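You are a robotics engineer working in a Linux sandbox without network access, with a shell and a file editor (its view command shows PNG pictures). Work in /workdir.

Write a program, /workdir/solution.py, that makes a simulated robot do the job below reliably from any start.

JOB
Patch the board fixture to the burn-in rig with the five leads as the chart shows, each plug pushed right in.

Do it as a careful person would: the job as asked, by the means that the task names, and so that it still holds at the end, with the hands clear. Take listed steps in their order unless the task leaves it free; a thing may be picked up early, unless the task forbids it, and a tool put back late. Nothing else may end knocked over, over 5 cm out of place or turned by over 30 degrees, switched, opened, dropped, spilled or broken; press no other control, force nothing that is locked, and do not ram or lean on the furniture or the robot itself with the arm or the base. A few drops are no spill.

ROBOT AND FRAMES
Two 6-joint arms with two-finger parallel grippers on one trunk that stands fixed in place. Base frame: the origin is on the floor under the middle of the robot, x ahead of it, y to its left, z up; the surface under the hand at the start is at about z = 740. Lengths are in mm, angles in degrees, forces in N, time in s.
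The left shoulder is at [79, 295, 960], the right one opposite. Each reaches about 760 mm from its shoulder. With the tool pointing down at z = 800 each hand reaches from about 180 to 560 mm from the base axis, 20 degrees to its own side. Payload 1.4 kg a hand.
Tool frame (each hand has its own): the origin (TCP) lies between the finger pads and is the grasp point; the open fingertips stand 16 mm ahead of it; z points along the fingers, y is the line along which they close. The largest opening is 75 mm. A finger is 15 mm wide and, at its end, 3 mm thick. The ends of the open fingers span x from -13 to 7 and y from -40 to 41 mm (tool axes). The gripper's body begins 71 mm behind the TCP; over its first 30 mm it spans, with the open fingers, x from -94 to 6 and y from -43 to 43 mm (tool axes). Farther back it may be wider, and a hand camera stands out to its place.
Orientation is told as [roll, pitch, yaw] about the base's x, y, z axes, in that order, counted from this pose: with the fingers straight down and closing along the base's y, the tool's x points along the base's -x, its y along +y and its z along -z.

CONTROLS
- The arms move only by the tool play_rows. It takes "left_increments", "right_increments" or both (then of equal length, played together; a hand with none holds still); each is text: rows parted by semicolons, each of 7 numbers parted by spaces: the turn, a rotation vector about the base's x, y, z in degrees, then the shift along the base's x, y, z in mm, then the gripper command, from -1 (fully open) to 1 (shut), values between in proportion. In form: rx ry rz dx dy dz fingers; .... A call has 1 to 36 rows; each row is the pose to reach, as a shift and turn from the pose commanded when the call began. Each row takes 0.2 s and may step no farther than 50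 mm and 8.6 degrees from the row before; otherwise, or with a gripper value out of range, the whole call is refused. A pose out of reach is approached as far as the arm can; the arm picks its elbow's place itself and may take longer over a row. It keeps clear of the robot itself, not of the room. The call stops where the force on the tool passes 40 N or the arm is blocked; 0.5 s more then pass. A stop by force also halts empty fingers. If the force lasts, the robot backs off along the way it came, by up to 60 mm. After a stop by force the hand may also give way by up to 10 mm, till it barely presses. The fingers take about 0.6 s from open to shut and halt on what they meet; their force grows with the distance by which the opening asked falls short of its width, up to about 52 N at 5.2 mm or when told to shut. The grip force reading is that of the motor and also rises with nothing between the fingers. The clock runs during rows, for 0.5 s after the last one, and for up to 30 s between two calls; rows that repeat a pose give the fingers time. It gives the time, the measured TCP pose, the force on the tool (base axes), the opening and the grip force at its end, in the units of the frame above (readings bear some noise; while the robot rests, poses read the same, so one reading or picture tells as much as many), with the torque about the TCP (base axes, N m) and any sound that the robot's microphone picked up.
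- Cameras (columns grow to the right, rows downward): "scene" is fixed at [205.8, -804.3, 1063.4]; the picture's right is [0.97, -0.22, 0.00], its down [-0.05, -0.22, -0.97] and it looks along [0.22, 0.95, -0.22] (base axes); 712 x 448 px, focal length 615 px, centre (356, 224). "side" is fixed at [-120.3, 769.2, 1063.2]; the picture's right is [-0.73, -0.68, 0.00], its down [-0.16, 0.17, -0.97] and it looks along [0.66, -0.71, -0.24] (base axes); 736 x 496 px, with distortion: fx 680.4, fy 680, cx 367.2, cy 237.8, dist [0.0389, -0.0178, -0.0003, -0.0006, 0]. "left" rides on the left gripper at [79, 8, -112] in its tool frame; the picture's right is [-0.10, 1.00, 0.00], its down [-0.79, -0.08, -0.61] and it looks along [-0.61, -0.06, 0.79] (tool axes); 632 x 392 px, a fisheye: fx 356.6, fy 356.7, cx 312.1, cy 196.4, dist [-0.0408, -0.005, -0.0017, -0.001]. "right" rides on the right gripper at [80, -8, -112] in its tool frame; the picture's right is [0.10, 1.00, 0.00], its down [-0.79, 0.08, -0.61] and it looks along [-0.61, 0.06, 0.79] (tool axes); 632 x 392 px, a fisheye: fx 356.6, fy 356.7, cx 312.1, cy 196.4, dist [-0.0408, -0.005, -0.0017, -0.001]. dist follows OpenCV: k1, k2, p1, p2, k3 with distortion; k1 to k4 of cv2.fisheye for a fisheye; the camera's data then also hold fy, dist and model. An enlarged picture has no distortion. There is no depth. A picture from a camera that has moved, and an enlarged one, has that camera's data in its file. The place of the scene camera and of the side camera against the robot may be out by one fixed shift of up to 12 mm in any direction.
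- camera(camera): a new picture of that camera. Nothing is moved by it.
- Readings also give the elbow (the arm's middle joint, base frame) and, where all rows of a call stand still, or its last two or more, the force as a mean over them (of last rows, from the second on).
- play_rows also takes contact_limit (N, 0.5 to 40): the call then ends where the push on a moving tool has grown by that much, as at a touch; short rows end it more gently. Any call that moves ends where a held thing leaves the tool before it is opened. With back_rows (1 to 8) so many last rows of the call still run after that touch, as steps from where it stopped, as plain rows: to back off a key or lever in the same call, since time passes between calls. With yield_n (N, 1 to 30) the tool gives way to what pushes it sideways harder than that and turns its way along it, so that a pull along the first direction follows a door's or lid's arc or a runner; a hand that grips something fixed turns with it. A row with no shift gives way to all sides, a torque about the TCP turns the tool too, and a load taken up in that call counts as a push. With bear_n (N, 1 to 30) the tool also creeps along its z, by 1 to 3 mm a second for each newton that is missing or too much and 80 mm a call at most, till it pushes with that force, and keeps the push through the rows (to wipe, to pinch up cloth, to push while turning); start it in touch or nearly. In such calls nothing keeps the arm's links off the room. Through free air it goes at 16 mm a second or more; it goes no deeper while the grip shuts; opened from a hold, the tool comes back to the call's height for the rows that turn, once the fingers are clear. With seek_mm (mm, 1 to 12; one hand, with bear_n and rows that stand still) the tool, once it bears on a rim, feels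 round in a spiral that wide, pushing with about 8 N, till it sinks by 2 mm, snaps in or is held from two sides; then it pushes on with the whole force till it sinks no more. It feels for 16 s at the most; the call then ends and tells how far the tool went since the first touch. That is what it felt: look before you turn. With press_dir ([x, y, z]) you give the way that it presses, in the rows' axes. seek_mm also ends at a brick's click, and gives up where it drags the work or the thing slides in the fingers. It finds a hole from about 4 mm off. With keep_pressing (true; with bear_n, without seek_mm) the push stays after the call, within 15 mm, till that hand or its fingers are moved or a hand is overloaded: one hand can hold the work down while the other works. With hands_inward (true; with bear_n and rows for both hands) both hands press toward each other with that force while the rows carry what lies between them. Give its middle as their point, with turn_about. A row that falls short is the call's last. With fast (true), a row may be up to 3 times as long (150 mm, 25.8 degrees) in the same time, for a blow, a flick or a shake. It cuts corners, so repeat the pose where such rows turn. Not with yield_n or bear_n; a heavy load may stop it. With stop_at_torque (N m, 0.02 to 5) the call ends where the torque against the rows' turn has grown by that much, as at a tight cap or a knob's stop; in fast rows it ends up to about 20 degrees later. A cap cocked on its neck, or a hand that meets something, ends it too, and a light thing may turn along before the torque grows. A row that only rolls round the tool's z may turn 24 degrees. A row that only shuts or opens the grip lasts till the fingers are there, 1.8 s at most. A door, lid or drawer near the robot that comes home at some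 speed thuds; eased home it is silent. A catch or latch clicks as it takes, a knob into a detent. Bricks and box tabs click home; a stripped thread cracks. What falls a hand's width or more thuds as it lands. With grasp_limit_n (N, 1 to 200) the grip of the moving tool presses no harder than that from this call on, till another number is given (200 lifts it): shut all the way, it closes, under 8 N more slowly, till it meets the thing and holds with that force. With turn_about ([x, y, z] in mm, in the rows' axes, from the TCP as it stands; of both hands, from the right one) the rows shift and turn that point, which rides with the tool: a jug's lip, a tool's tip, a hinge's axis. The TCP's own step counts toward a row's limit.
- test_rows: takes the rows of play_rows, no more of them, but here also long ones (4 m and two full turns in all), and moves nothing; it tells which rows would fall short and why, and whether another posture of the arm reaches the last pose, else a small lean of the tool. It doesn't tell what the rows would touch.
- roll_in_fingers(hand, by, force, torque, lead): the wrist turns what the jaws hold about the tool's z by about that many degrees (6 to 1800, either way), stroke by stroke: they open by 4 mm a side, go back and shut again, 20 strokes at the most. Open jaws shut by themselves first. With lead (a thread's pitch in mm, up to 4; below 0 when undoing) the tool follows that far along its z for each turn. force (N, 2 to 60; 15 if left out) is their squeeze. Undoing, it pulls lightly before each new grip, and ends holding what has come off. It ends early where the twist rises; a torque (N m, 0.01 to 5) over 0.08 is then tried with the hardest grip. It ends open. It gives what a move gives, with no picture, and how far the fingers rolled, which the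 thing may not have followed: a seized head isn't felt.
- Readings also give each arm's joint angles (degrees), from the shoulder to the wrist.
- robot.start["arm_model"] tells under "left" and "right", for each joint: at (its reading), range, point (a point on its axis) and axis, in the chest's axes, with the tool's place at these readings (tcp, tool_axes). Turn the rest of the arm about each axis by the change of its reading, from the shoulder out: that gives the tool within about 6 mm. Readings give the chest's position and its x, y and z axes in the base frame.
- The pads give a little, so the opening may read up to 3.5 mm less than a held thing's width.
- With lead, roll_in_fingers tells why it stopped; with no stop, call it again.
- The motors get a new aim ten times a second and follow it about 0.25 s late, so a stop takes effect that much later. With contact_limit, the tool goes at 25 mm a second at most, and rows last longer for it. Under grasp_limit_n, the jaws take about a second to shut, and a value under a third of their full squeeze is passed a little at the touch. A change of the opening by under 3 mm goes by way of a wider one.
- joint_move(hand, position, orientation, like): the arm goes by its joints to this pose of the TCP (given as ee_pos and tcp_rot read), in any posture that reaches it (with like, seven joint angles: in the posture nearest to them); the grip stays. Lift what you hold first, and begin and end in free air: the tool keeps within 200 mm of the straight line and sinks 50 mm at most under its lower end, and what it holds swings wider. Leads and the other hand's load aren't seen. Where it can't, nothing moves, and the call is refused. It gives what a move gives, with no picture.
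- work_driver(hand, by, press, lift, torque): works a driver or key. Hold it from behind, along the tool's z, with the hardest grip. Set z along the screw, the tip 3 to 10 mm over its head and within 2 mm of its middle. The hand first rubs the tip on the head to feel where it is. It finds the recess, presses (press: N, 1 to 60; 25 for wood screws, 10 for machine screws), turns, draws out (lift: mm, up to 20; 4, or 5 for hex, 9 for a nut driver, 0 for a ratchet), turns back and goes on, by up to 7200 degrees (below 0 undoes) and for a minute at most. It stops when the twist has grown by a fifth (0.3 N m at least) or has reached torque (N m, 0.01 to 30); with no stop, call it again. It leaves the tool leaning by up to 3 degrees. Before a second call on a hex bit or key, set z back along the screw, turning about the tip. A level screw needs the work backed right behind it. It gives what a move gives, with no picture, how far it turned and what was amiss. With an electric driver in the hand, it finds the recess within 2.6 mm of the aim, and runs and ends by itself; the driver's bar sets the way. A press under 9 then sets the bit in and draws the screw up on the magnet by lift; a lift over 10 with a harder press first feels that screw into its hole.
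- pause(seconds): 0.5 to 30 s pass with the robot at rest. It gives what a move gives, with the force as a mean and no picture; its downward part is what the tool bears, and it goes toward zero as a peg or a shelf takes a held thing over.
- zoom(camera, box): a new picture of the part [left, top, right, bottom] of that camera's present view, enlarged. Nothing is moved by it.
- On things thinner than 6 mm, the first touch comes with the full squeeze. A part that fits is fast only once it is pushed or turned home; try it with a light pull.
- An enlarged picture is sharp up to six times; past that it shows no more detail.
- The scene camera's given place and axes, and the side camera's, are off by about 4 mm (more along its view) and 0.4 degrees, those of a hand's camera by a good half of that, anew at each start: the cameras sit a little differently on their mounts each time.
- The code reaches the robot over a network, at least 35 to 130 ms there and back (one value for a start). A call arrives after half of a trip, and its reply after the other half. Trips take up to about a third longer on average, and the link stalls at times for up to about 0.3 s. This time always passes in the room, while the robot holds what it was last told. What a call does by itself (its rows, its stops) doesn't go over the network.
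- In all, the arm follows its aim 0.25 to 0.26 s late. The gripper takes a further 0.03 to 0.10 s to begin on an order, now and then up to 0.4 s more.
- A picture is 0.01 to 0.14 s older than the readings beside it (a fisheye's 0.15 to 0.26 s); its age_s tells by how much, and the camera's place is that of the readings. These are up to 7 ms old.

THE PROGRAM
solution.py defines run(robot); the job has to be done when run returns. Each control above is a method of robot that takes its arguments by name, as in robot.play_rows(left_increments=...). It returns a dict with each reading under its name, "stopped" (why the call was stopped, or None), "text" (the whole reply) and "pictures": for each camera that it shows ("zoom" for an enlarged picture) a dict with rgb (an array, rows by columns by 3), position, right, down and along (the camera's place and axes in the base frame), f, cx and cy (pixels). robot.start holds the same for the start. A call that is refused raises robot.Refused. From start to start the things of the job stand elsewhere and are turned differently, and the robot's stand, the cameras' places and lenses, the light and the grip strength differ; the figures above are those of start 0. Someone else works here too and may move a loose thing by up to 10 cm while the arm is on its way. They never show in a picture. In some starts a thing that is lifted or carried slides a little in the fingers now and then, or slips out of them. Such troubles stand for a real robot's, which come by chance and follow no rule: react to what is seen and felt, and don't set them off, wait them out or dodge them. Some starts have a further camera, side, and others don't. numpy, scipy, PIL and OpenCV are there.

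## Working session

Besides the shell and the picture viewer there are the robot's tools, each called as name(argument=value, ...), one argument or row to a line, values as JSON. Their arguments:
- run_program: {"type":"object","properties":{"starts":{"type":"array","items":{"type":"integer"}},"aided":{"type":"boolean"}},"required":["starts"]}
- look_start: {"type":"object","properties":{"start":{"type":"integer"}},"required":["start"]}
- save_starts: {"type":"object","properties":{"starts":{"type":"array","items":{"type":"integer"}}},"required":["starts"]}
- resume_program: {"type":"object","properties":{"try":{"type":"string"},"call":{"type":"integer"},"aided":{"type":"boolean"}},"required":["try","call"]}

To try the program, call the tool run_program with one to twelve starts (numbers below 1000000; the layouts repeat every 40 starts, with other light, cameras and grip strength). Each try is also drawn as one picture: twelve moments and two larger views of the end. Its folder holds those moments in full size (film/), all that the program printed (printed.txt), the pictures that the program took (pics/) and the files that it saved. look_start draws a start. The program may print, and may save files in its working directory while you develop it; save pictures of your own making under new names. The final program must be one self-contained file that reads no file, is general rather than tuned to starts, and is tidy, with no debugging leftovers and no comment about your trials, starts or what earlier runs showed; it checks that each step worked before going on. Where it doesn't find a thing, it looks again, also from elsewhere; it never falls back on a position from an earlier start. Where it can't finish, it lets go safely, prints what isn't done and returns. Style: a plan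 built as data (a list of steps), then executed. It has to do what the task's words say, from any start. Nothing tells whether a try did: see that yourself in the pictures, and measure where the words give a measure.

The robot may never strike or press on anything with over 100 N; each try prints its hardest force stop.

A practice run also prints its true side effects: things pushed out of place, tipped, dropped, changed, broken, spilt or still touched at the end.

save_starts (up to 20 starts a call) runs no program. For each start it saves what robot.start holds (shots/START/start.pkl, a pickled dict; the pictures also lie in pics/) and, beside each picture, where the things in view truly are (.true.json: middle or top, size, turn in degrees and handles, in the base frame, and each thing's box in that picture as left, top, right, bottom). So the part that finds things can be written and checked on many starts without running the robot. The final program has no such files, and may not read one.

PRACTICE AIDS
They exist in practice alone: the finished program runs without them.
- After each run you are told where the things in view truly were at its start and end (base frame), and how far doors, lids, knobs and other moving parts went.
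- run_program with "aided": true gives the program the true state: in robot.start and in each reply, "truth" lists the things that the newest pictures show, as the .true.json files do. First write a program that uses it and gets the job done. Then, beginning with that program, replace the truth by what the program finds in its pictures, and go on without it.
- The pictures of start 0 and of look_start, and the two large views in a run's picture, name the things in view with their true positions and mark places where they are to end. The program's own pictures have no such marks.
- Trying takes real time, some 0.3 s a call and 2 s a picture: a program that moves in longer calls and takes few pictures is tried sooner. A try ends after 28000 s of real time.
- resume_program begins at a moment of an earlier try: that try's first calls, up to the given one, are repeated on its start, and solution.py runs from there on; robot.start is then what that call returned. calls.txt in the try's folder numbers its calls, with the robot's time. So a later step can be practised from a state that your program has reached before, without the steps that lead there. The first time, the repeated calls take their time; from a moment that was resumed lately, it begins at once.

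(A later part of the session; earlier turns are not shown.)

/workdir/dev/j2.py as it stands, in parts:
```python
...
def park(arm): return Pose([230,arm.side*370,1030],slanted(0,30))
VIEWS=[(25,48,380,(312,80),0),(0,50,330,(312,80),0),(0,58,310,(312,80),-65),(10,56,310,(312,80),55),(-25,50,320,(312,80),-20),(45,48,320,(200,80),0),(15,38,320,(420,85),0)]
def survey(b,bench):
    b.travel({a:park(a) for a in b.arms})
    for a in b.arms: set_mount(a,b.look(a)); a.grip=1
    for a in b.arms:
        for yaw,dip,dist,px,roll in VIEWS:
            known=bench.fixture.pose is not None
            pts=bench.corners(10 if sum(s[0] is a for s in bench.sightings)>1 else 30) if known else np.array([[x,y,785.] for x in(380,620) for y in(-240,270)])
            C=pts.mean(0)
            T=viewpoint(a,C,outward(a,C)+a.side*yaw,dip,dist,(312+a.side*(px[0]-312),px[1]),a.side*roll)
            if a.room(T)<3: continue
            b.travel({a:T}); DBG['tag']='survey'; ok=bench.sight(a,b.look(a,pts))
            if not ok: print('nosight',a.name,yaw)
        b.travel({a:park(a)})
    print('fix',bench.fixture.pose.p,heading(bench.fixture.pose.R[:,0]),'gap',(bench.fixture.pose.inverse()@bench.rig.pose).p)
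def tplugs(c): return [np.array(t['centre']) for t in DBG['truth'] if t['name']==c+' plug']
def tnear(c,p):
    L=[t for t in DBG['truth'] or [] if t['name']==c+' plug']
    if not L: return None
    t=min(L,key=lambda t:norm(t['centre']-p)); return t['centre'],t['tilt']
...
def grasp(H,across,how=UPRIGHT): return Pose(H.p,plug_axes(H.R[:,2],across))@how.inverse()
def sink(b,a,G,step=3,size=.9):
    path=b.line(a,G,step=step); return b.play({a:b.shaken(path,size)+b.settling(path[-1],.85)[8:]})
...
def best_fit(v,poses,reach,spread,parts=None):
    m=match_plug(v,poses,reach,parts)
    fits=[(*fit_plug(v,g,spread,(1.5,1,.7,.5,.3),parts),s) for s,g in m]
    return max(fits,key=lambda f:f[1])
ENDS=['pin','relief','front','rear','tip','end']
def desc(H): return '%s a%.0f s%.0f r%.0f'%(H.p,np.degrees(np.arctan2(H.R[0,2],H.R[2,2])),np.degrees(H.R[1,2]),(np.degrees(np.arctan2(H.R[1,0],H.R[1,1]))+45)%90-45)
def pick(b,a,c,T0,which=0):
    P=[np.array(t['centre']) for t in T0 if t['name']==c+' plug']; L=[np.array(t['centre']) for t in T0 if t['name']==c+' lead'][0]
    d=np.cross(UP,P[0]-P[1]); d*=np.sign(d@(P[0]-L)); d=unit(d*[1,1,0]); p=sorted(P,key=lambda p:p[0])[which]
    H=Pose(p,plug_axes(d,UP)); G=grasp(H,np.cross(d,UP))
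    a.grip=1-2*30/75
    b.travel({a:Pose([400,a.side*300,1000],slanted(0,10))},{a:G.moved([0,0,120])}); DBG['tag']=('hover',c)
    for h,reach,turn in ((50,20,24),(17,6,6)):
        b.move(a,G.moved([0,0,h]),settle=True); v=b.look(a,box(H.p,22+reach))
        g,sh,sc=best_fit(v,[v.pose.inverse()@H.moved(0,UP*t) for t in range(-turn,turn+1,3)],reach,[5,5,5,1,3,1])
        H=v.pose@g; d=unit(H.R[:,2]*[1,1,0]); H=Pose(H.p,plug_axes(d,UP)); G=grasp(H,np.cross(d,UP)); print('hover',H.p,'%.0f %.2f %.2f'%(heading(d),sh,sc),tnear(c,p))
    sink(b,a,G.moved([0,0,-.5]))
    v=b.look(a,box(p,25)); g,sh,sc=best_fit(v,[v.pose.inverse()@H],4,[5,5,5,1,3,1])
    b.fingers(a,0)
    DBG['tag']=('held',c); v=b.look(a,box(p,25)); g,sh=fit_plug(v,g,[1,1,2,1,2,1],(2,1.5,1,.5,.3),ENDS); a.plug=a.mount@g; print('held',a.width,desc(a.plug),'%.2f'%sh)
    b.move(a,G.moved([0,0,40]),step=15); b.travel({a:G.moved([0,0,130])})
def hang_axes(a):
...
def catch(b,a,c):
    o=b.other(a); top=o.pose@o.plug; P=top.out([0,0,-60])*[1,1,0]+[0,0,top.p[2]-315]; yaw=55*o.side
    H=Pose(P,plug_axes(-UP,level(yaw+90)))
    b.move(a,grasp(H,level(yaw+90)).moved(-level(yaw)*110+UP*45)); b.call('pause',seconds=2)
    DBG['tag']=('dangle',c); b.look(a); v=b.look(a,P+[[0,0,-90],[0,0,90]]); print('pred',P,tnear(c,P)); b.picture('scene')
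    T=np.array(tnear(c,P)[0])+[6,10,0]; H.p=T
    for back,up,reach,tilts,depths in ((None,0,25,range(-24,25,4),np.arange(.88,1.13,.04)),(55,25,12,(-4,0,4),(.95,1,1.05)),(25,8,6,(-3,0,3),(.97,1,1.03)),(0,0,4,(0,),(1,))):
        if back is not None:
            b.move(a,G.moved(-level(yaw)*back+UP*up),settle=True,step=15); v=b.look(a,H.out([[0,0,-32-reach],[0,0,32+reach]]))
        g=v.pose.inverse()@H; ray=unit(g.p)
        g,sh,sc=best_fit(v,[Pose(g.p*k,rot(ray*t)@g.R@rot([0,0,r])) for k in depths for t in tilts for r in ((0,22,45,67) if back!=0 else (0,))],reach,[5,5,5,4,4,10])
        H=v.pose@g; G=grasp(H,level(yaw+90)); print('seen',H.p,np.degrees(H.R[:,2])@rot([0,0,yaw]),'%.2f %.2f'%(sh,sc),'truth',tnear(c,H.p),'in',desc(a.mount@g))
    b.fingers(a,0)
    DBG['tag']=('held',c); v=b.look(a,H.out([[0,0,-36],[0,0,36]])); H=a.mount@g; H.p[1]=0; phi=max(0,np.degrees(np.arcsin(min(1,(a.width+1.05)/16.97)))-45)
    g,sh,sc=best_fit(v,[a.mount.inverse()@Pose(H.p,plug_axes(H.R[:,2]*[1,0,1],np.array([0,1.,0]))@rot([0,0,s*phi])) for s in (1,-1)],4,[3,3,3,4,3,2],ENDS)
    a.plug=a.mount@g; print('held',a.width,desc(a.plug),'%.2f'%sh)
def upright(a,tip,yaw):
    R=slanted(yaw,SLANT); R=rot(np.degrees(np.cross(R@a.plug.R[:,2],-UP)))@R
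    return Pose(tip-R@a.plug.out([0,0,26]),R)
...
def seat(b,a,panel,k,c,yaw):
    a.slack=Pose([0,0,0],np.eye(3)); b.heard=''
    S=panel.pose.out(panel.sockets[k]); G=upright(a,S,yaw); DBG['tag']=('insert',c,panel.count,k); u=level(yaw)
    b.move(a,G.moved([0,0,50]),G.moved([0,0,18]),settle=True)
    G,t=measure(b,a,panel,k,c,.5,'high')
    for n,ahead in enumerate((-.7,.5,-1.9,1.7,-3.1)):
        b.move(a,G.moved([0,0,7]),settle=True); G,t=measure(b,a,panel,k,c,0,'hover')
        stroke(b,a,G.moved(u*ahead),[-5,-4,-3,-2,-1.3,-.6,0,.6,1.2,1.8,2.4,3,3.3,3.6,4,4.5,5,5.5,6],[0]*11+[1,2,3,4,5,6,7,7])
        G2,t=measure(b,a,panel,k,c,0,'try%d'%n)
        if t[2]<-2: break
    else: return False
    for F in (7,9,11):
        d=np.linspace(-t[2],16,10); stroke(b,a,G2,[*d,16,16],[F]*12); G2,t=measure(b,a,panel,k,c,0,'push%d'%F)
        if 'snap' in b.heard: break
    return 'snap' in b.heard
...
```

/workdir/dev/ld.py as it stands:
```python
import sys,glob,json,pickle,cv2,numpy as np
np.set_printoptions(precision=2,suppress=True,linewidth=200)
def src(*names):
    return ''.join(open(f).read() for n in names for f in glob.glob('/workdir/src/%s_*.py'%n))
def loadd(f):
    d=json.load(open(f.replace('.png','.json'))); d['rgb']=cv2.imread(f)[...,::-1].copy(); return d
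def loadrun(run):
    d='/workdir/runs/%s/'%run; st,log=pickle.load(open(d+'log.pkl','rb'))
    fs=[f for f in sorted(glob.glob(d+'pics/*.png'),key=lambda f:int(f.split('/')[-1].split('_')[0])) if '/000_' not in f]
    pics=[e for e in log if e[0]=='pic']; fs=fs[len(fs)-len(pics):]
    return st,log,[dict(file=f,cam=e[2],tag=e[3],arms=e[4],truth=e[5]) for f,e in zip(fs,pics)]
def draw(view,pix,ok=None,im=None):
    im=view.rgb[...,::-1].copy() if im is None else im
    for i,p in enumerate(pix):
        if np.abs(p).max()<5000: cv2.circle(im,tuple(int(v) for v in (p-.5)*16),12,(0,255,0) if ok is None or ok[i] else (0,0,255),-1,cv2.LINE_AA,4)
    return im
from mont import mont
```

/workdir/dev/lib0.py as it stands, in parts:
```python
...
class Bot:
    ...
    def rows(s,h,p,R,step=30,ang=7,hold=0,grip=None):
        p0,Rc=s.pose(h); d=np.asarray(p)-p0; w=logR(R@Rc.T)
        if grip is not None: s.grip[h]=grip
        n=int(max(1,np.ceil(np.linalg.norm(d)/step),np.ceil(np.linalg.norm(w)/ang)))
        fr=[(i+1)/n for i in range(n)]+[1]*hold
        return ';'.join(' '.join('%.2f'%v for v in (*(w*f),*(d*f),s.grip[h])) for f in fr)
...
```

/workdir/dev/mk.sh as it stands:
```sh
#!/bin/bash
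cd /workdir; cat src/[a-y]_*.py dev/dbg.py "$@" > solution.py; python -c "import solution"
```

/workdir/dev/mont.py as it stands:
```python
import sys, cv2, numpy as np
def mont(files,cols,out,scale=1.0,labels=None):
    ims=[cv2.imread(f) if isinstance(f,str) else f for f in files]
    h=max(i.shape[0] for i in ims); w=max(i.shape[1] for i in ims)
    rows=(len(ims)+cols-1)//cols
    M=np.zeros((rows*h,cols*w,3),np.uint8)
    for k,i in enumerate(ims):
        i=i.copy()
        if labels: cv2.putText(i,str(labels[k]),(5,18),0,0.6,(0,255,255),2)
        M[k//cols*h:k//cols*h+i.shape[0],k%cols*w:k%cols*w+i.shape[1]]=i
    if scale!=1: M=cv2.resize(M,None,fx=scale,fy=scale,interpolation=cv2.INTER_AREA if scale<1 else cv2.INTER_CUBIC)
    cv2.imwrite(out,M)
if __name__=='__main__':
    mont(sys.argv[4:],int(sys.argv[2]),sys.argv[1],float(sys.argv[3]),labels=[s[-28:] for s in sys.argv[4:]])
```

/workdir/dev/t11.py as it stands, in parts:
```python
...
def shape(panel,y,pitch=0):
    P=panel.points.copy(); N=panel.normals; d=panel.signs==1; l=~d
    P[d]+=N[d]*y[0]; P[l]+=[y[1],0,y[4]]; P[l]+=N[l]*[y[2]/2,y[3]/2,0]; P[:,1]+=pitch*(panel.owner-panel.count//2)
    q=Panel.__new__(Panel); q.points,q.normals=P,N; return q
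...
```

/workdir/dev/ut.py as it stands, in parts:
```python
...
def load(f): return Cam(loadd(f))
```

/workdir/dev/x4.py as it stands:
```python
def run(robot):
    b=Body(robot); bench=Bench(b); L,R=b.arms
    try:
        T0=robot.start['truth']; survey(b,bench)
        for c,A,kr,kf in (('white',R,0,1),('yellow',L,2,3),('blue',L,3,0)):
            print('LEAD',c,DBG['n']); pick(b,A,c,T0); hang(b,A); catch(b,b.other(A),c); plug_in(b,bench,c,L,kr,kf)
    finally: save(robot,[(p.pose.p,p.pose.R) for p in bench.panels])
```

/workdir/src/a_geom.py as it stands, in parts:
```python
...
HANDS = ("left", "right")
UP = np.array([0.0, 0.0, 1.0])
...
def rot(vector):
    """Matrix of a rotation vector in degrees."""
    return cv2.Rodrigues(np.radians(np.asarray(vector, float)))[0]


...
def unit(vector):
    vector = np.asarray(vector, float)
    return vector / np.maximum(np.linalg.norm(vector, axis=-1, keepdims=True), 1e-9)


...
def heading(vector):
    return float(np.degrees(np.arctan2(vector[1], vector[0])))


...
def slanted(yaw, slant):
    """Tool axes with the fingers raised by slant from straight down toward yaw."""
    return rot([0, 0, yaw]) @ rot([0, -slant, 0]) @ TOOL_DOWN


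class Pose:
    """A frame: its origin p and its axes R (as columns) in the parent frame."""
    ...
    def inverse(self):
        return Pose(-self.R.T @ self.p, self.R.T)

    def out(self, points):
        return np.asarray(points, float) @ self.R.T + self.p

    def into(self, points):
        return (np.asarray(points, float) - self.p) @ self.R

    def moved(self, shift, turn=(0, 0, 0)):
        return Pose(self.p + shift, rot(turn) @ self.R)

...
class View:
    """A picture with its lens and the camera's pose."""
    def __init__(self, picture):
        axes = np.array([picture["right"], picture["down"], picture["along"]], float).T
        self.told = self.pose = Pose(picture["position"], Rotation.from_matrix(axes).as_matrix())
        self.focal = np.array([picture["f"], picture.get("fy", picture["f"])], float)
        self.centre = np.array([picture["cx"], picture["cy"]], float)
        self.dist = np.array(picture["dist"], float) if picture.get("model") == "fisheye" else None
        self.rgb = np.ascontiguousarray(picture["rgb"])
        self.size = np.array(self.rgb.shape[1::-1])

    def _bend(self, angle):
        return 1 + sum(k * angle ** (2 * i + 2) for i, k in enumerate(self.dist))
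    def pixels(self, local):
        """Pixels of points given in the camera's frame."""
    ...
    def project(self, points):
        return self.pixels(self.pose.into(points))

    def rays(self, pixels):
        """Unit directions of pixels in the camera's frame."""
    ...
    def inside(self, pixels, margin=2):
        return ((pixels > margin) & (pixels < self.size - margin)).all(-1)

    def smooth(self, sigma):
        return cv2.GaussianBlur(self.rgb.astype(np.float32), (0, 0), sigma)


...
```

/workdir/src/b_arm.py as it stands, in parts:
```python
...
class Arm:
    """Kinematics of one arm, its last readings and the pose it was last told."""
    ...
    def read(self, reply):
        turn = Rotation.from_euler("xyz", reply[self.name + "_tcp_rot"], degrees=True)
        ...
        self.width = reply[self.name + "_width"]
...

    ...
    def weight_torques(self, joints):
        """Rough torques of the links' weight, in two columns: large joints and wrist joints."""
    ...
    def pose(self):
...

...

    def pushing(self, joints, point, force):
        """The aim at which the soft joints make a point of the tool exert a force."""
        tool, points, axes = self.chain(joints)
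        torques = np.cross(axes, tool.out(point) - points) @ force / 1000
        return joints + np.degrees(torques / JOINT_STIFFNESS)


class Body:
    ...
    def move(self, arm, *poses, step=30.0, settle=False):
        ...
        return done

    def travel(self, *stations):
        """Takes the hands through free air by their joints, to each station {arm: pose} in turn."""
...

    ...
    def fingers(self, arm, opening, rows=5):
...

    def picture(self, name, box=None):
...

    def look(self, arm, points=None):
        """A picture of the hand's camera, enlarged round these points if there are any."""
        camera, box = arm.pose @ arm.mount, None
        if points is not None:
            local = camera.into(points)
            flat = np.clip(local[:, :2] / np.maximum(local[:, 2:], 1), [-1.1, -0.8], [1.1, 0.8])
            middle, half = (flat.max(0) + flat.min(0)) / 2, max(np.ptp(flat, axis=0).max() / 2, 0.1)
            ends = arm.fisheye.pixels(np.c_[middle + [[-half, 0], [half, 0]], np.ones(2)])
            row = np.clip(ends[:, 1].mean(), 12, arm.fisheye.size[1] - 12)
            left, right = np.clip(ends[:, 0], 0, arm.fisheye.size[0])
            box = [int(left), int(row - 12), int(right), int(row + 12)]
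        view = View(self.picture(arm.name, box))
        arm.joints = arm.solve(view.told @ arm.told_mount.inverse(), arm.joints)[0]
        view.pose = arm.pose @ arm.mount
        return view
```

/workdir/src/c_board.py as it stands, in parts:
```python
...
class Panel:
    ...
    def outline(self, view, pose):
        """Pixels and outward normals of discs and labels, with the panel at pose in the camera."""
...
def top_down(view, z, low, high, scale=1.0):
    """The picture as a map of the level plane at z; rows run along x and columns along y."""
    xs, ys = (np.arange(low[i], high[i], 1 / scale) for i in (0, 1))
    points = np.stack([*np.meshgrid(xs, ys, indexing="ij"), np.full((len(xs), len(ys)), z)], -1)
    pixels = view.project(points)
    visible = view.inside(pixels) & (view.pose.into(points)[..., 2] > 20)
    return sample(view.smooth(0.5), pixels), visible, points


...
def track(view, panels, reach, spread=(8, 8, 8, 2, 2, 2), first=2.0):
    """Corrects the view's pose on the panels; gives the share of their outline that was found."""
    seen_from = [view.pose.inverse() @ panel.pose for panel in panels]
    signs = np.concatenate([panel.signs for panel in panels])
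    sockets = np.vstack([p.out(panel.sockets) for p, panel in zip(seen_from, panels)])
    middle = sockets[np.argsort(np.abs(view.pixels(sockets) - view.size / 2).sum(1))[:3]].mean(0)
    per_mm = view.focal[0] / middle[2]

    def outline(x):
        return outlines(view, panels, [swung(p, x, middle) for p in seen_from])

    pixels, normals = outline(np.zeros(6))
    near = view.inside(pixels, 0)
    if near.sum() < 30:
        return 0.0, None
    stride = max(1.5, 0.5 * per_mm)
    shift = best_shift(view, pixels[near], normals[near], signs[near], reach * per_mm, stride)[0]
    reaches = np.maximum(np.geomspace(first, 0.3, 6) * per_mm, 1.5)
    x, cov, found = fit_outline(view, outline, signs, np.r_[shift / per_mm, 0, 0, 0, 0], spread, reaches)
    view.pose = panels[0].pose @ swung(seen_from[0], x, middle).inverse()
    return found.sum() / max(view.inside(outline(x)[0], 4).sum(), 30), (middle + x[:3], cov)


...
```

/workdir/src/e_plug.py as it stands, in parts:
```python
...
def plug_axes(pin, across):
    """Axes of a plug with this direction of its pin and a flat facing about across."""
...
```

```bash
cd /workdir/dev; cat > u11.py <<'E'
from ld import *
exec(src('a','b'))
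for run in sys.argv[1:]:
  st,log=pickle.load(open('/workdir/runs/%s/log.pkl'%run,'rb'))
  for arm in HANDS:
    A=Arm(st,arm); prev=A.joints; rows=[]
    for i,e in enumerate(log[:32]):
        if e[0]=='move' and isinstance(e[1],dict):
            A.read(e[2]); aim=e[1][arm]; d=aim-prev; prev=aim
            if np.abs(d).max()>5: rows.append((A.joints-aim,d,A.weight_torques(aim).sum(1)))
    E,D,T=map(np.array,zip(*rows)); out=''
    for j in range(6):
        m=np.abs(D[:,j])>4
        if m.sum()<3: continue
        X=np.c_[np.ones(m.sum()),-np.sign(D[m,j])]; x=np.linalg.lstsq(X,E[m,j],rcond=None)[0]; out+=' | %5.2f f%5.2f s%.2f'%(*x,(X@x-E[m,j]).std())
    print(run,arm[0],out)
E
python u11.py 011_start0 011_start40 011_start80 012_start1 017_start41 021_start19 2>&1 | tail -14; grep -h "try\|hover tip" ../runs/018_start0/printed.txt ../runs/017_start*/printed.txt | cut -c1-110 | head -60
```

```text
Traceback (most recent call last):
  File "/workdir/dev/u11.py", line 4, in <module>
    st,log=pickle.load(open('/workdir/runs/%s/log.pkl'%run,'rb'))
                       ~~~~^^^^^^^^^^^^^^^^^^^^^^^^^^^^^^^^^^^^^
FileNotFoundError: [Errno 2] No such file or directory: '/workdir/runs/011_start0/log.pkl'
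   hover tip [-0.75, -0.89, 5.15] tilt [-0.7 -0.2] sh 0.77 0.59 in [-1.2 -0.1 16.1] F [-0.   0.3  0.3] ([402.0
   try0 tip [0.88, 0.18, -4.38] tilt [-0.2  0.1] sh 0.75 0.66 in [-1.  -0.1 16. ] F [ 2.  -0.4  3.8] ([403.0, 
   hover tip [-1.47, -0.09, 5.97] tilt [-4.4 -0.1] sh 0.80 0.81 in [-1.4 -0.1 16.2] F [-0.9 -0.2  0. ] ([403.0
   try0 tip [0.21, -0.0, -4.03] tilt [-4.  -0.1] sh 0.73 0.63 in [-1.  -0.1 15.9] F [1.9 0.3 2.9] ([405.0, 149
   hover tip [-1.23, 0.61, 6.89] tilt [3.8 0.1] sh 0.75 0.65 in [ 0.5  0.  14.6] F [-0.6 -0.   0.4] ([401.0, 7
   try0 tip [-0.08, 2.59, -9.93] tilt [4.3 0.5] sh 0.13 0.61 in [-1.3 -0.1 16.2] F [ 0.5 -0.4  3.8] ([402.0, 7
   hover tip [1.79, 1.26, 6.96] tilt [0.4 0.1] sh 0.72 0.78 in [-1.4 -0.1 16.4] F [0.4 0.3 0. ] ([507.0, 107.0
   try0 tip [0.55, -0.14, -3.68] tilt [ 0.3 -0.1] sh 0.69 0.75 in [-1.  -0.1 15.9] F [ 2.3 -0.3  1.7] ([505.0,
   hover tip [-1.74, 1.15, 5.94] tilt [-2.  0.] sh 0.71 0.81 in [-1.3 -0.1 16.3] F [-0.4 -0.1 -1.1] ([505.0, 1
   try0 tip [-1.09, -0.02, -1.19] tilt [-2.   0.2] sh 0.72 0.76 in [-0.7 -0.  15.4] F [ 0.5 -0.2  4.7] ([505.0
   hover tip [-0.26, -1.09, -0.47] tilt [-2.3 -0.2] sh 0.76 0.78 in [-1.5 -0.1 16.6] F [ 0.7  0.6 -1.5] ([504.
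   try1 tip [-2.5, 0.05, -0.66] tilt [-2.2 -0.1] sh 0.70 0.72 in [-0.5  0.  15.1] F [-1.9 -0.2  5. ] ([504.0, 
   hover tip [-3.32, -0.59, 3.24] tilt [-2.8 -0.5] sh 0.80 0.72 in [-1.2 -0.  16. ] F [ 1.5  0.2 -1.2] ([503.0
   try2 tip [-0.47, -0.32, -1.42] tilt [-2.2 -0. ] sh 0.73 0.76 in [-0.8 -0.  15.5] F [ 1.4 -0.1  4.2] ([505.0
   hover tip [-0.32, -1.69, 2.98] tilt [-2.2 -0.3] sh 0.74 0.75 in [-1.4 -0.1 16.4] F [-0.1  0.9 -1.1] ([504.0
   try3 tip [-5.94, -1.3, -0.32] tilt [-2.2  0.1] sh 0.77 0.73 in [-1.1 -0.1 16. ] F [-1.7 -0.1  4.9] ([500.0,
   hover tip [-0.02, 0.57, 7.43] tilt [-1.9  0. ] sh 0.77 0.80 in [-1.4 -0.1 16.4] F [ 0.5 -0.5 -0.6] ([505.0,
   try4 tip [0.6, -0.3, -1.85] tilt [-2.4 -0.1] sh 0.71 0.78 in [-0.9 -0.  15.7] F [1.2 0.6 3.6] ([506.0, 178.
   hover tip [-2.49, -2.03, 4.46] tilt [-2.2 -0.1] sh 0.77 0.75 in [-1.3 -0.1 16.1] F [-0.5 -0.3 -0.5] ([502.0
   try5 tip [-6.75, 0.56, -0.52] tilt [-2.3 -0.1] sh 0.75 0.77 in [-0.9 -0.1 15.7] F [ 0.8 -0.5  4.2] ([500.0,
```

```bash
cd /workdir/dev; ls ../runs/*/log.pkl | tr '\n' ' '; python u11.py 011_start40 011_start80 012_start1 017_start41 018_start0 021_start19 2>&1 | tail -14
```

```text
../runs/007_start1/log.pkl ../runs/007_start11/log.pkl ../runs/007_start6/log.pkl ../runs/009_start12/log.pkl ../runs/009_start2/log.pkl ../runs/011_start40/log.pkl ../runs/011_start80/log.pkl ../runs/012_start1/log.pkl ../runs/013_start0/log.pkl ../runs/014_start0/log.pkl ../runs/015_start0/log.pkl ../runs/016_start0/log.pkl ../runs/018_start0/log.pkl ../runs/019_start0/log.pkl ../runs/020_start0/log.pkl ../runs/021_start19/log.pkl 011_start40 l  |  0.05 f 0.03 s0.16 |  0.07 f 0.19 s0.22 |  0.06 f 0.06 s0.30 |  0.13 f 0.02 s0.14 | -0.04 f 0.13 s0.21 |  0.15 f 0.07 s0.38
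011_start40 r 
011_start80 l  |  0.11 f-0.01 s0.14 |  0.10 f 0.08 s0.19 |  0.11 f 0.10 s0.22 |  0.12 f 0.05 s0.15 |  0.11 f 0.10 s0.20 |  0.15 f 0.06 s0.36
011_start80 r 
012_start1 l 
012_start1 r 
Traceback (most recent call last):
  File "/workdir/dev/u11.py", line 4, in <module>
    st,log=pickle.load(open('/workdir/runs/%s/log.pkl'%run,'rb'))
                       ~~~~^^^^^^^^^^^^^^^^^^^^^^^^^^^^^^^^^^^^^
FileNotFoundError: [Errno 2] No such file or directory: '/workdir/runs/017_start41/log.pkl'
```

```bash
cd /workdir/dev; python u11.py 013_start0 018_start0 020_start0 021_start19 007_start1 007_start6 007_start11 009_start2 009_start12 2>&1 | tail -20
```

```text
013_start0 l  |  0.12 f 0.51 s0.42 |  0.04 f 0.83 s0.35 | -0.10 f 0.92 s0.27 |  0.24 f 0.75 s0.25 | -0.06 f 1.03 s0.17 |  0.05 f 0.93 s0.24
013_start0 r  |  0.02 f 0.09 s0.17 | -0.29 f 0.96 s0.38 |  0.62 f 1.08 s0.86 | -0.18 f 0.77 s0.59 | -0.07 f 1.02 s0.22 |  0.04 f 0.87 s0.25
018_start0 l  |  0.16 f 0.48 s0.44 | -0.01 f 0.88 s0.26 |  0.02 f 0.98 s0.24 |  0.09 f 0.65 s0.29 |  0.02 f 1.01 s0.17 |  0.11 f 1.01 s0.34
018_start0 r  | -0.03 f 0.10 s0.24 | -0.09 f 0.78 s0.39 |  0.00 f 1.03 s0.33 |  0.15 f 0.87 s0.31 | -0.07 f 0.98 s0.24 |  0.05 f 0.91 s0.31
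020_start0 l  |  0.18 f 0.49 s0.41 |  0.03 f 0.83 s0.33 |  0.01 f 0.87 s0.28 |  0.11 f 0.73 s0.30 |  0.09 f 0.98 s0.21 |  0.13 f 1.00 s0.24
020_start0 r  | -0.03 f 0.08 s0.23 | -0.20 f 0.79 s0.39 |  0.17 f 1.04 s0.35 |  0.10 f 0.86 s0.23 | -0.01 f 0.96 s0.19 |  0.05 f 0.87 s0.28
021_start19 l  | -0.06 f 0.34 s0.15 | -0.26 f 0.87 s0.44 |  0.35 f 0.93 s0.36 |  0.05 f 0.92 s0.27 | -0.08 f 1.01 s0.16 | -0.03 f 0.93 s0.26
021_start19 r  |  0.02 f 0.12 s0.29 | -0.35 f 0.78 s0.35 |  0.09 f 0.66 s0.78 | -0.02 f 0.83 s0.45 | -0.03 f 0.99 s0.25 | -0.10 f 0.85 s0.24
Traceback (most recent call last):
  File "/workdir/dev/u11.py", line 4, in <module>
    st,log=pickle.load(open('/workdir/runs/%s/log.pkl'%run,'rb'))
    ^^^^^^
ValueError: too many values to unpack (expected 2)
```

```bash
cd /workdir/dev; cat > v1.py <<'E'
from ld import *
run,pat=sys.argv[1],sys.argv[2]; sl=eval('np.s_[%s]'%(sys.argv[3] if len(sys.argv)>3 else ':')); cols=int(sys.argv[4]) if len(sys.argv)>4 else 4; sc=float(sys.argv[5]) if len(sys.argv)>5 else .6
st,log,pics=loadrun(run)
import re
S=[p for p in pics if re.search(pat,str(p['tag'])+p['cam'])][sl]
mont([p['file'] for p in S],cols,'../pics/m.png',sc,[p['file'].split('/')[-1][:3]+str(p['tag']) for p in S]); print(len(S))
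E
python v1.py 021_start19 "(hover|held).*left" :12 4 0.6
```

```text
9
```

View /workdir/pics/m.png

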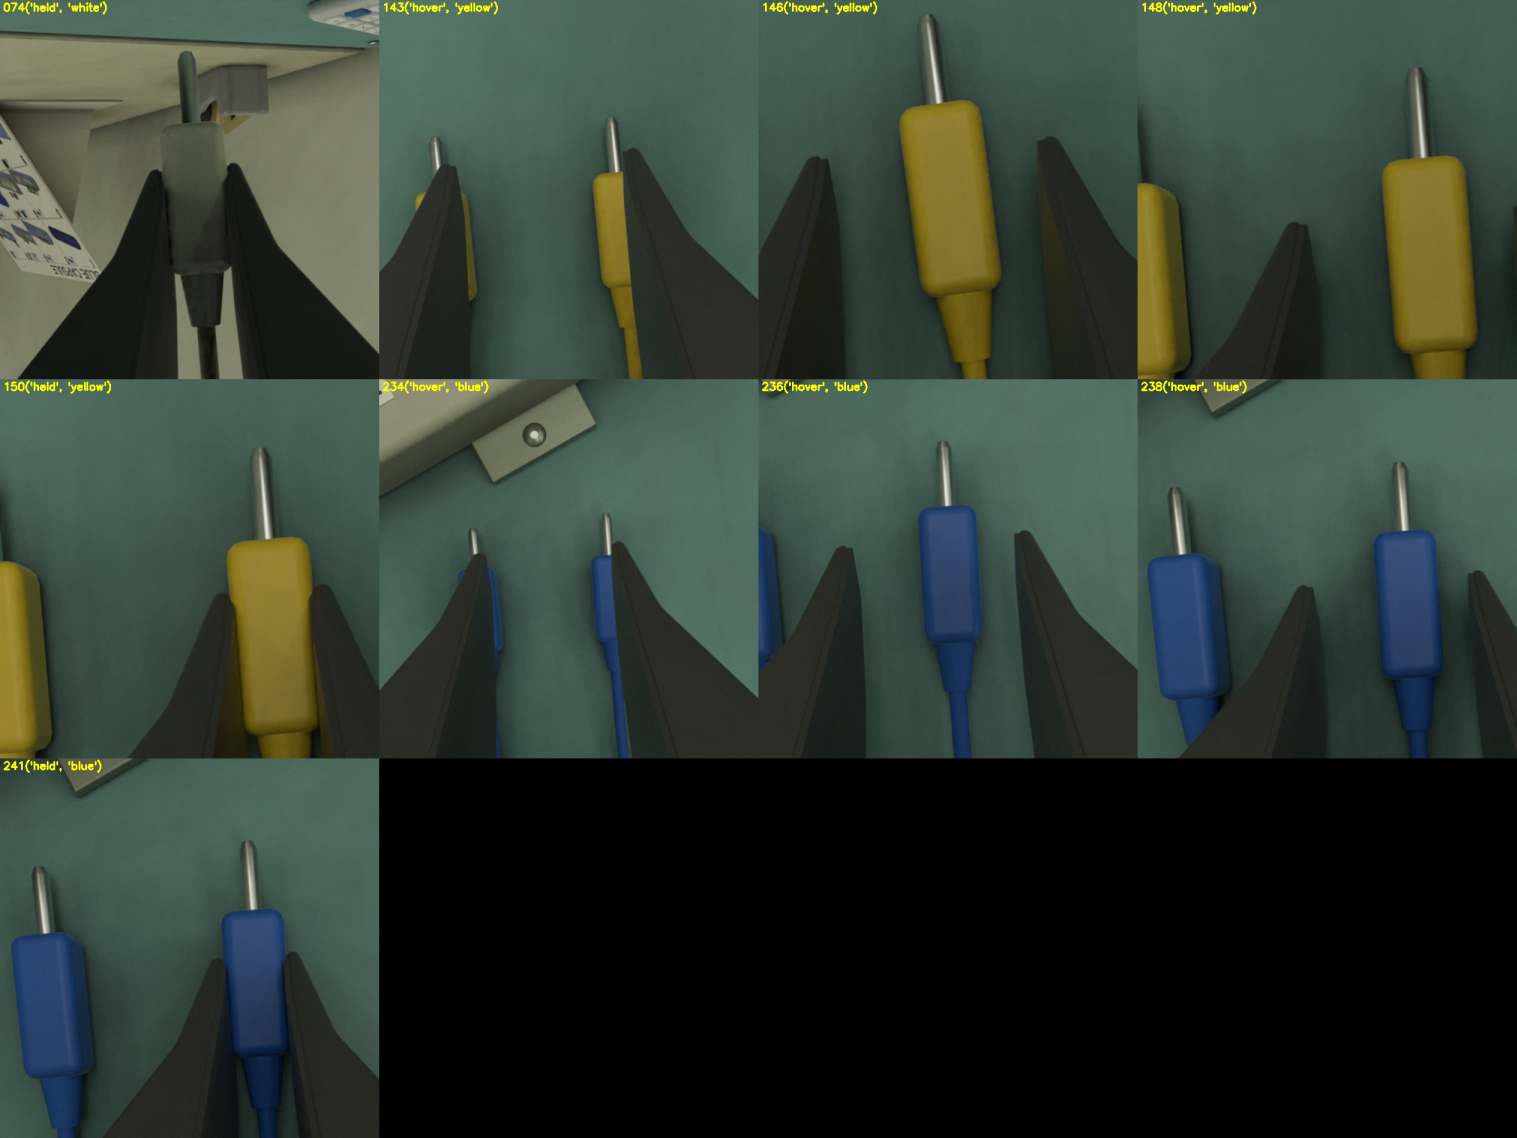

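```bash
cd /workdir/dev; cat > u12.py <<'E'
from ld import *
exec(src('a','b'))
st,log,pics=loadrun('021_start19')
ims=[]
for p in [p for p in pics if p['tag']=='survey'][:4]+[p for p in pics if p['tag'] and p['tag'][0]=='insert' and p['cam']!='scene'][:2]+[p for p in pics if p['tag'] and p['tag'][0]=='dangle' and p['cam']!='scene'][:2]:
    d=loadd(p['file']); v=View(d); F=View(st['pictures'][p['cam']])
    cam=p['arms'][p['cam']]['cam']; print(p['file'][-14:],{k:d[k] for k in('f','cx','cy')},np.round(v.told.R.T@cam[1],2).diagonal())
    e=[(x,y) for x in np.linspace(0,632,60) for y in (0,392)]+[(x,y) for y in np.linspace(0,392,40) for x in (0,632)]
    ims.append(draw(v,v.pixels(F.rays(e))))
mont(ims,4,'../pics/m.png',.6)
E
python u12.py
```

```text
s/006_zoom.png {'f': 333.2, 'cx': 306.9, 'cy': 441.7} [1. 1. 1.]
s/008_zoom.png {'f': 553.9, 'cx': 292.6, 'cy': 523.3} [1. 1. 1.]
s/011_zoom.png {'f': 699.6, 'cx': 279.3, 'cy': 568.0} [1. 1. 1.]
s/013_zoom.png {'f': 748.5, 'cx': 269.4, 'cy': 599.7} [1. 1. 1.]
s/080_zoom.png {'f': 1040.9, 'cx': 319.3, 'cy': 507.2} [1. 1. 1.]
s/083_zoom.png {'f': 1032.5, 'cx': 322.7, 'cy': 490.4} [1. 1. 1.]
s/062_left.png {'f': 356.6, 'cx': 312.1, 'cy': 196.4} [1. 1. 1.]
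s/063_zoom.png {'f': 886.9, 'cx': 305.8, 'cy': 561.1} [1. 1. 1.]
```

View /workdir/pics/m.png

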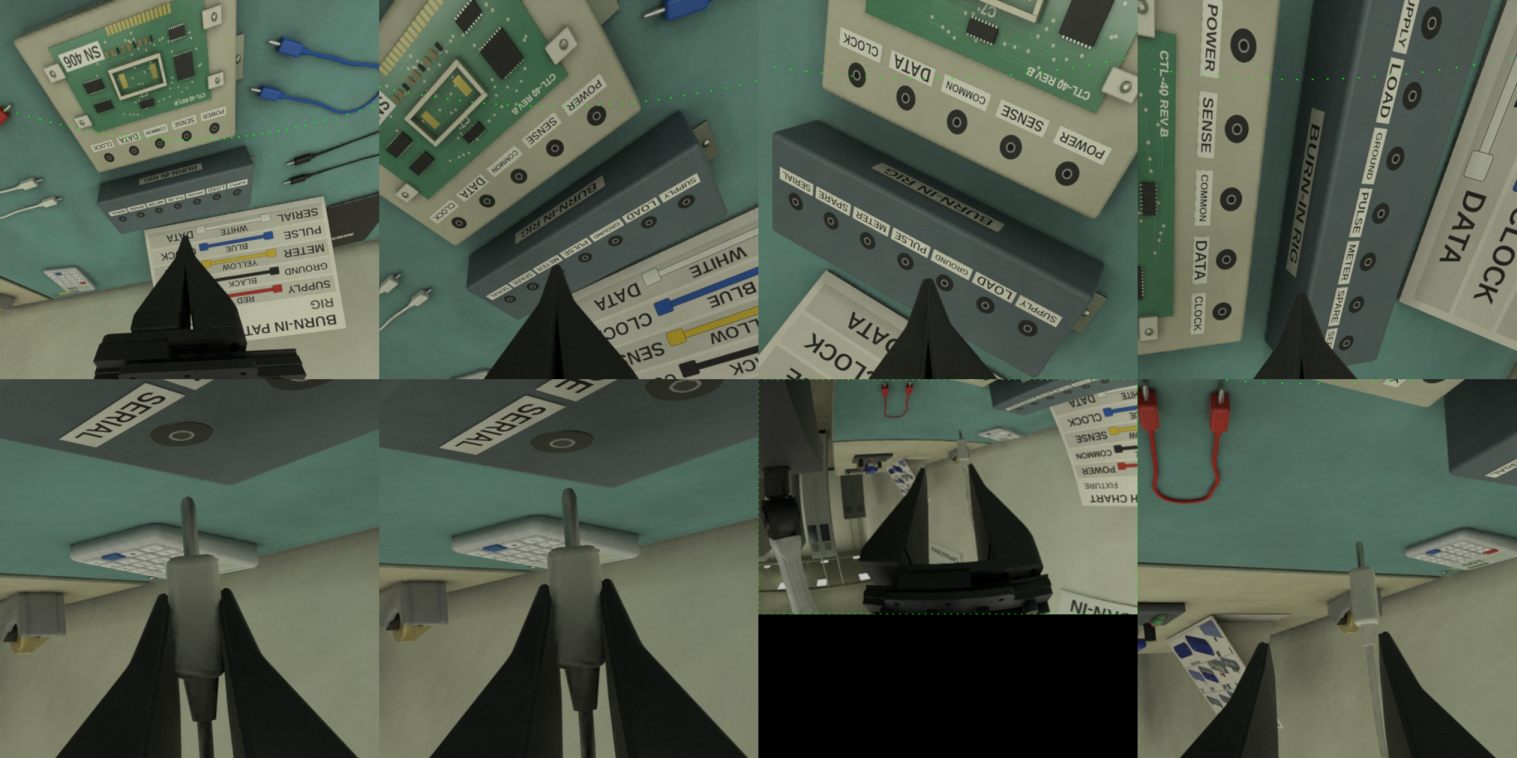

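```bash
cd /workdir && python - <<'E'
s=open('src/b_arm.py').read()
a=s.index("        camera, box = arm.pose @ arm.mount, None"); b=s.index("        view = View(self.picture(arm.name, box))")
s=s[:a]+'''        box, frame = None, arm.fisheye.size
        if points is not None:
            pixels = np.clip(arm.fisheye.pixels((arm.pose @ arm.mount).into(points)), 0, frame)
            half = max(np.ptp(pixels, axis=0).max() / 2, 40)
            if 2 * half < frame.min():
                middle = np.clip((pixels.max(0) + pixels.min(0)) / 2, half, frame - half)
                box = [int(edge) for edge in (*(middle - half), *(middle + half))]
'''+s[b:]
s=s.replace('''        view.pose = arm.pose @ arm.mount
        return view
''','''        view.pose = arm.pose @ arm.mount
        for part in arm.gripper():
            corners = view.pixels(arm.mount.into(part)).astype(np.int32)
            cv2.fillConvexPoly(view.clear, cv2.convexHull(corners), 0)
        return view
''')
s=s.replace('''    def pushing(self''','''    def gripper(self):
        """Corners, in the tool, of convex pieces that cover the fingers and the gripper's body."""
        tip = np.array([[6, 0, 17], [6, 4, 17], [-13, 0, 17], [6, 10, -14], [-30, 0, -14]])
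        root = np.array([[6, 0, -14], [6, 10, -14], [-30, 0, -14], [6, 32, -71], [-94, 0, -71]])
        body = np.array([[x, y, z] for x in (8, -94) for y in (-46, 46) for z in (-66, -80)])
        return [(part + [0, self.width / 2, 0]) * [1, s, 1] for part in (tip, root) for s in (1, -1)] + [body]

    def pushing(self''')
open('src/b_arm.py','w').write(s)
s=open('src/a_geom.py').read()
s=s.replace('''        self.size = np.array(self.rgb.shape[1::-1])
''','''        self.size = np.array(self.rgb.shape[1::-1])
        self.clear = np.ones(self.rgb.shape[:2], np.uint8)      # 0 where the gripper is in the way
''')
s=s.replace('''    def smooth(self''','''    def shows(self, pixels, margin=2):
        columns, rows = np.moveaxis(np.clip(pixels, 0, self.size - 1).astype(int), -1, 0)
        return self.inside(pixels, margin) & (self.clear[rows, columns] > 0)

    def smooth(self''')
open('src/a_geom.py','w').write(s)
s=open('src/c_board.py').read()
s=s.replace("visible = view.inside(pixels) &","visible = view.shows(pixels) &")
s=s.replace("near = view.inside(pixels, 0)","near = view.shows(pixels, 0)")
s=s.replace("np.r_[shift / per_mm, 0, 0, 0, 0], spread, reaches)","start, spread, reaches,\n                                usable=view.shows(outline(start)[0]))")
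s=s.replace("    reaches = np.maximum(np.geomspace(first, 0.3, 6) * per_mm, 1.5)\n","    start = np.r_[shift / per_mm, 0, 0, 0, 0]\n    reaches = np.maximum(np.geomspace(first, 0.3, 6) * per_mm, 1.5)\n")
s=s.replace("max(view.inside(outline(x)[0], 4).sum(), 30)","max(view.shows(outline(x)[0], 4).sum(), 30)")
open('src/c_board.py','w').write(s)

s=open('dev/j2.py').read()
s=s.replace("VIEWS=[(25,48,380,(312,80),0),(0,50,330,(312,80),0),(0,58,310,(312,80),-65),(10,56,310,(312,80),55),(-25,50,320,(312,80),-20),(45,48,320,(200,80),0),(15,38,320,(420,85),0)]",
"VIEWS=[(30,48,430,(312,80),0),(5,50,330,(312,95),0),(0,58,310,(430,150),-65),(10,56,310,(190,150),55),(-25,50,320,(312,100),-20),(45,48,320,(200,100),0),(15,38,320,(420,100),0)]")
s=s.replace("if not ok: print('nosight',a.name,yaw)","if not ok: print('nosight',a.name,yaw,DBG['n'])")
a=s.index("    a.grip=1-2*30/75\n    b.travel({a:Pose([400"); b=s.index("    b.move(a,G.moved([0,0,40]),step=15)")
s=s[:a]+'''    a.grip=1-2*30/75
    b.travel({a:Pose([400,a.side*300,1000],slanted(0,10))},{a:G.moved([0,0,120])}); DBG['tag']=('hover',c)
    for h,back,reach,turn in ((45,40,20,24),(17,0,6,6)):
        b.move(a,G.moved(UP*h-d*back),settle=True); v=b.look(a,H.out([[0,0,-30-reach],[0,0,30+reach]]))
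        g,sh,sc=best_fit(v,[v.pose.inverse()@H.moved(0,UP*t) for t in range(-turn,turn+1,3)],reach,[5,5,5,1,3,1])
        H=v.pose@g; d=unit(H.R[:,2]*[1,1,0]); H=Pose(H.p,plug_axes(d,UP)); G=grasp(H,np.cross(d,UP)); print('hover',H.p,'%.0f %.2f %.2f'%(heading(d),sh,sc),tnear(c,p))
    sink(b,a,G.moved([0,0,-.5]))
    b.fingers(a,0); DBG['tag']=('held',c); in_hand(b,a,a.pose.inverse()@H)
'''+s[b:]
s=s.replace("def pick(b,a,c","""def in_hand(b,a,H):
    H=Pose(H.p*[1,0,1],plug_axes(H.R[:,2]*[1,0,1],np.array([0,1.,0]))); v=b.look(a,(a.pose@H).out([[0,0,-38],[0,0,38]]))
    phi=max(0,np.degrees(np.arcsin(min(1,(a.width+1.05)/16.97)))-45); eye=unit(H.p-a.mount.p)
    g,sh,sc=best_fit(v,[a.mount.inverse()@H.moved(eye*d)@Pose([0,0,0],rot([0,0,s*phi])) for s in (1,-1) for d in (-4,0,4)],5,[3,3,3,4,3,2],ENDS)
    a.plug=a.mount@g; print('held',a.width,desc(a.plug),'%.2f %.2f'%(sh,sc))
def pick(b,a,c""")
a=s.index("    DBG['tag']=('held',c); v=b.look(a,H.out([[0,0,-36]"); b=s.index("def upright")
s=s[:a]+"    DBG['tag']=('held',c); in_hand(b,a,a.mount@g)\n"+s[b:]
s=s.replace("""    for n,ahead in enumerate((-.7,.5,-1.9,1.7,-3.1)):
        b.move(a,G.moved([0,0,7]),settle=True)""","""    for n,ahead in enumerate((.2,1.3,-1,.2,2.4,-2,.8,-.5)):
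        if n: b.move(a,G.moved([0,0,28]),step=10)
        b.move(a,G.moved([0,0,7]),settle=True)""")
s=s.replace("; b.picture('scene')","; scene(b)").replace("def upright","def scene(b): b.picture('scene',DBG['box'])\ndef upright")
s=s.replace("    print('fix',bench","    P=View(b.robot.start['pictures']['scene']).project(bench.fixture.pose.out([40,0,70])); DBG['box']=[int(n) for n in (*np.maximum(P-110,0),*(np.maximum(P-110,0)+220))]\n    print('fix',bench")
open('dev/j2.py','w').write(s)
E
sed -i "s/('blue',L,3,0)):/('blue',L,3,0),('black',L,4,2),('red',R,6,4)):/" dev/x4.py; dev/mk.sh dev/j2.py dev/x4.py
```

```text
(no output)
```

run_program(
  starts=[19],
  aided=true,
)

```text
start 19: the program ran to its end; ended at 1223 s after 495 calls; force stops 0; side effects: none; picture: runs/022_start19/film.png
truly, at the start (base frame, mm): red lead middle [334.0, -282.0, 743.0]; red plug middle [328.0, -178.0, 746.0], turned -24.0 degrees; red plug middle [285.0, -190.0, 746.0], turned -16.0 degrees; black lead middle [524.0, 358.0, 743.0]; black plug middle [555.0, 259.0, 746.0], turned -89.0 degrees; black plug middle [511.0, 255.0, 746.0], turned -79.0 degrees; yellow lead middle [256.0, 338.0, 743.0]; yellow plug middle [287.0, 239.0, 746.0], turned -60.0 degrees; yellow plug middle [243.0, 235.0, 746.0], turned -89.0 degrees; blue lead middle [410.0, 281.0, 743.0]; blue plug middle [391.0, 179.0, 746.0], turned -106.0 degrees; blue plug middle [350.0, 196.0, 746.0], turned -140.0 degrees; white lead middle [450.0, -326.0, 743.0]; white plug middle [467.0, -224.0, 746.0], turned -56.0 degrees; white plug middle [423.0, -226.0, 746.0], turned -52.0 degrees; patch chart middle [709.0, 120.0, 873.0], turned -93.0 degrees
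truly, at the end (base frame, mm): red lead middle [469.0, 88.0, 881.0]; red plug middle [505.0, 128.0, 809.0], turned -45.0 degrees; red plug middle [403.0, 100.0, 784.0], turned 21.0 degrees; black lead middle [484.0, -10.0, 847.0]; black plug middle [403.0, 20.0, 784.0], turned -159.0 degrees; black plug middle [505.0, 56.0, 808.0], turned 135.0 degrees; yellow lead middle [451.0, -28.0, 836.0]; yellow plug middle [403.0, 60.0, 785.0], turned -159.0 degrees; yellow plug middle [505.0, -16.0, 808.0], turned 134.0 degrees; blue lead middle [495.0, -75.0, 814.0]; blue plug middle [403.0, -60.0, 784.0], turned -159.0 degrees; blue plug middle [514.0, 26.0, 802.0], turned 56.0 degrees; white lead middle [484.0, -87.0, 815.0]; white plug middle [595.0, -53.0, 754.0], turned -167.0 degrees; white plug middle [403.0, -20.0, 784.0], turned 20.0 degrees
2.4, 1.7, 15.9] tilt [-0.2  0.2] sh 0.66 0.62 in [ 0.6 -0.  14.8] F [-0.4  0.1 -0.5]
   hover tip [0.8, 0.3, 6.0] tilt [-0.1  0.1] sh 0.70 0.68 in [ 0.2  0.  15.2] F [ 1.3 -0.9  0.3]
   try0 tip [0.2, -0.2, -7.9] tilt [-0.4 -0. ] sh 0.70 0.49 in [ 1.4 -0.1 13.5] F [1.7 1.  3. ]
  STOP call 412 None [('heard', 'snap')]
   push7 tip [0.6, -0.3, -13.8] tilt [ 0.8 -0. ] sh 0.70 0.44 in [ 1.9  0.2 13.4] F [-1.  -1.2  7.5]
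DONE black True True
LEAD red 421
hover [ 283.3 -186.1  735.6] 107 0.85 0.71 ([285.0, -190.0, 746.0], 90)
hover [ 283.7 -186.3  739.5] 107 0.78 0.77 ([285.0, -190.0, 746.0], 90)
held 10.8 [ 1.  -0.2 16.8] a53 s-1 r1 0.75 0.79
pred [338.7 -62.  870.8] ([356.0, -72.0, 887.0], 3)
seen [360.8 -64.4 885.7] [  1.9  -0.5 -57.3] 0.89 0.80 truth ([356.0, -72.0, 887.0], 3) in [-39.1  17.9 136.6] a53 s-1 r5
seen [359.8 -64.2 886.4] [  2.9  -0.6 -57.2] 0.92 0.75 truth ([356.0, -72.0, 887.0], 3) in [-9.3  0.5 72.8] a54 s-0 r-10
seen [357.3 -63.1 887.8] [  1.   -0.6 -57.3] 0.90 0.77 truth ([356.0, -72.0, 887.0], 3) in [-6.8 -0.6 37.8] a57 s0 r-9
seen [357.8 -62.6 887.9] [  3.8  -0.7 -57.2] 0.87 0.77 truth ([356.0, -72.0, 887.0], 3) in [-1.7  1.8 14.9] a52 s-0 r-9
held 10.8 [-1.9  0.  14.9] a51 s0 r0 0.87 0.73
   high tip [2.9, 2.2, 18.6] tilt [ 0.3 -0.3] sh 0.75 0.68 in [-1.9 -0.  14.9] F [ 0.5  0.3 -0.7]
   hover tip [-2.0, 1.2, 3.4] tilt [-0.4 -0.2] sh 0.73 0.67 in [-2. -0. 15.] F [ 0.2 -0.2 -0.7]
   try0 tip [-1.3, -0.6, -0.9] tilt [-0.4 -0.2] sh 0.69 0.63 in [-2.3 -0.  15.5] F [-2.4 -1.5  9.2]
   hover tip [-1.4, -0.2, 7.5] tilt [-0. -0.] sh 0.74 0.68 in [-1.9 -0.  14.8] F [-0.2 -0.3 -0.1]
   try1 tip [2.8, -0.4, -8.7] tilt [-0.2 -0.2] sh 0.71 0.63 in [-1.9  0.1 14.9] F [1.6 1.1 4.5]
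   push7 tip [3.4, -0.5, -10.6] tilt [0.9 0.5] sh 0.73 0.56 in [-1.8  0.  14.8] F [-1.   0.3  6.6]
  STOP call 466 None [('heard', 'snap')]
   push9 tip [3.1, -0.4, -13.4] tilt [0.8 0.5] sh 0.72 0.48 in [-1.8 -0.1 14.9] F [1.1 0.2 6.3]
   high tip [2.6, 0.9, 18.9] tilt [-0.   0.2] sh 0.67 0.75 in [ 0.9  0.1 16.9] F [-0.7 -0.8 -0.7]
   hover tip [2.0, 1.3, 8.2] tilt [0.2 0.4] sh 0.72 0.71 in [ 0.8  0.1 17.1] F [-0.3 -1.   0.3]
   try0 tip [1.1, 0.0, -8.2] tilt [0.1 0.4] sh 0.72 0.63 in [ 0.9  0.  16.9] F [ 1.7 -0.3  5.3]
   push7 tip [1.1, -0.1, -10.7] tilt [0.9 0.4] sh 0.72 0.58 in [ 1.3  0.1 16.4] F [ 0.5 -0.1  7.5]
  STOP call 486 None [('heard', 'snap')]
   push9 tip [0.8, -0.1, -14.0] tilt [0.3 0.2] sh 0.69 0.44 in [ 2.8  0.1 14.7] F [-1.2 -0.3  9.1]
DONE red True True
```

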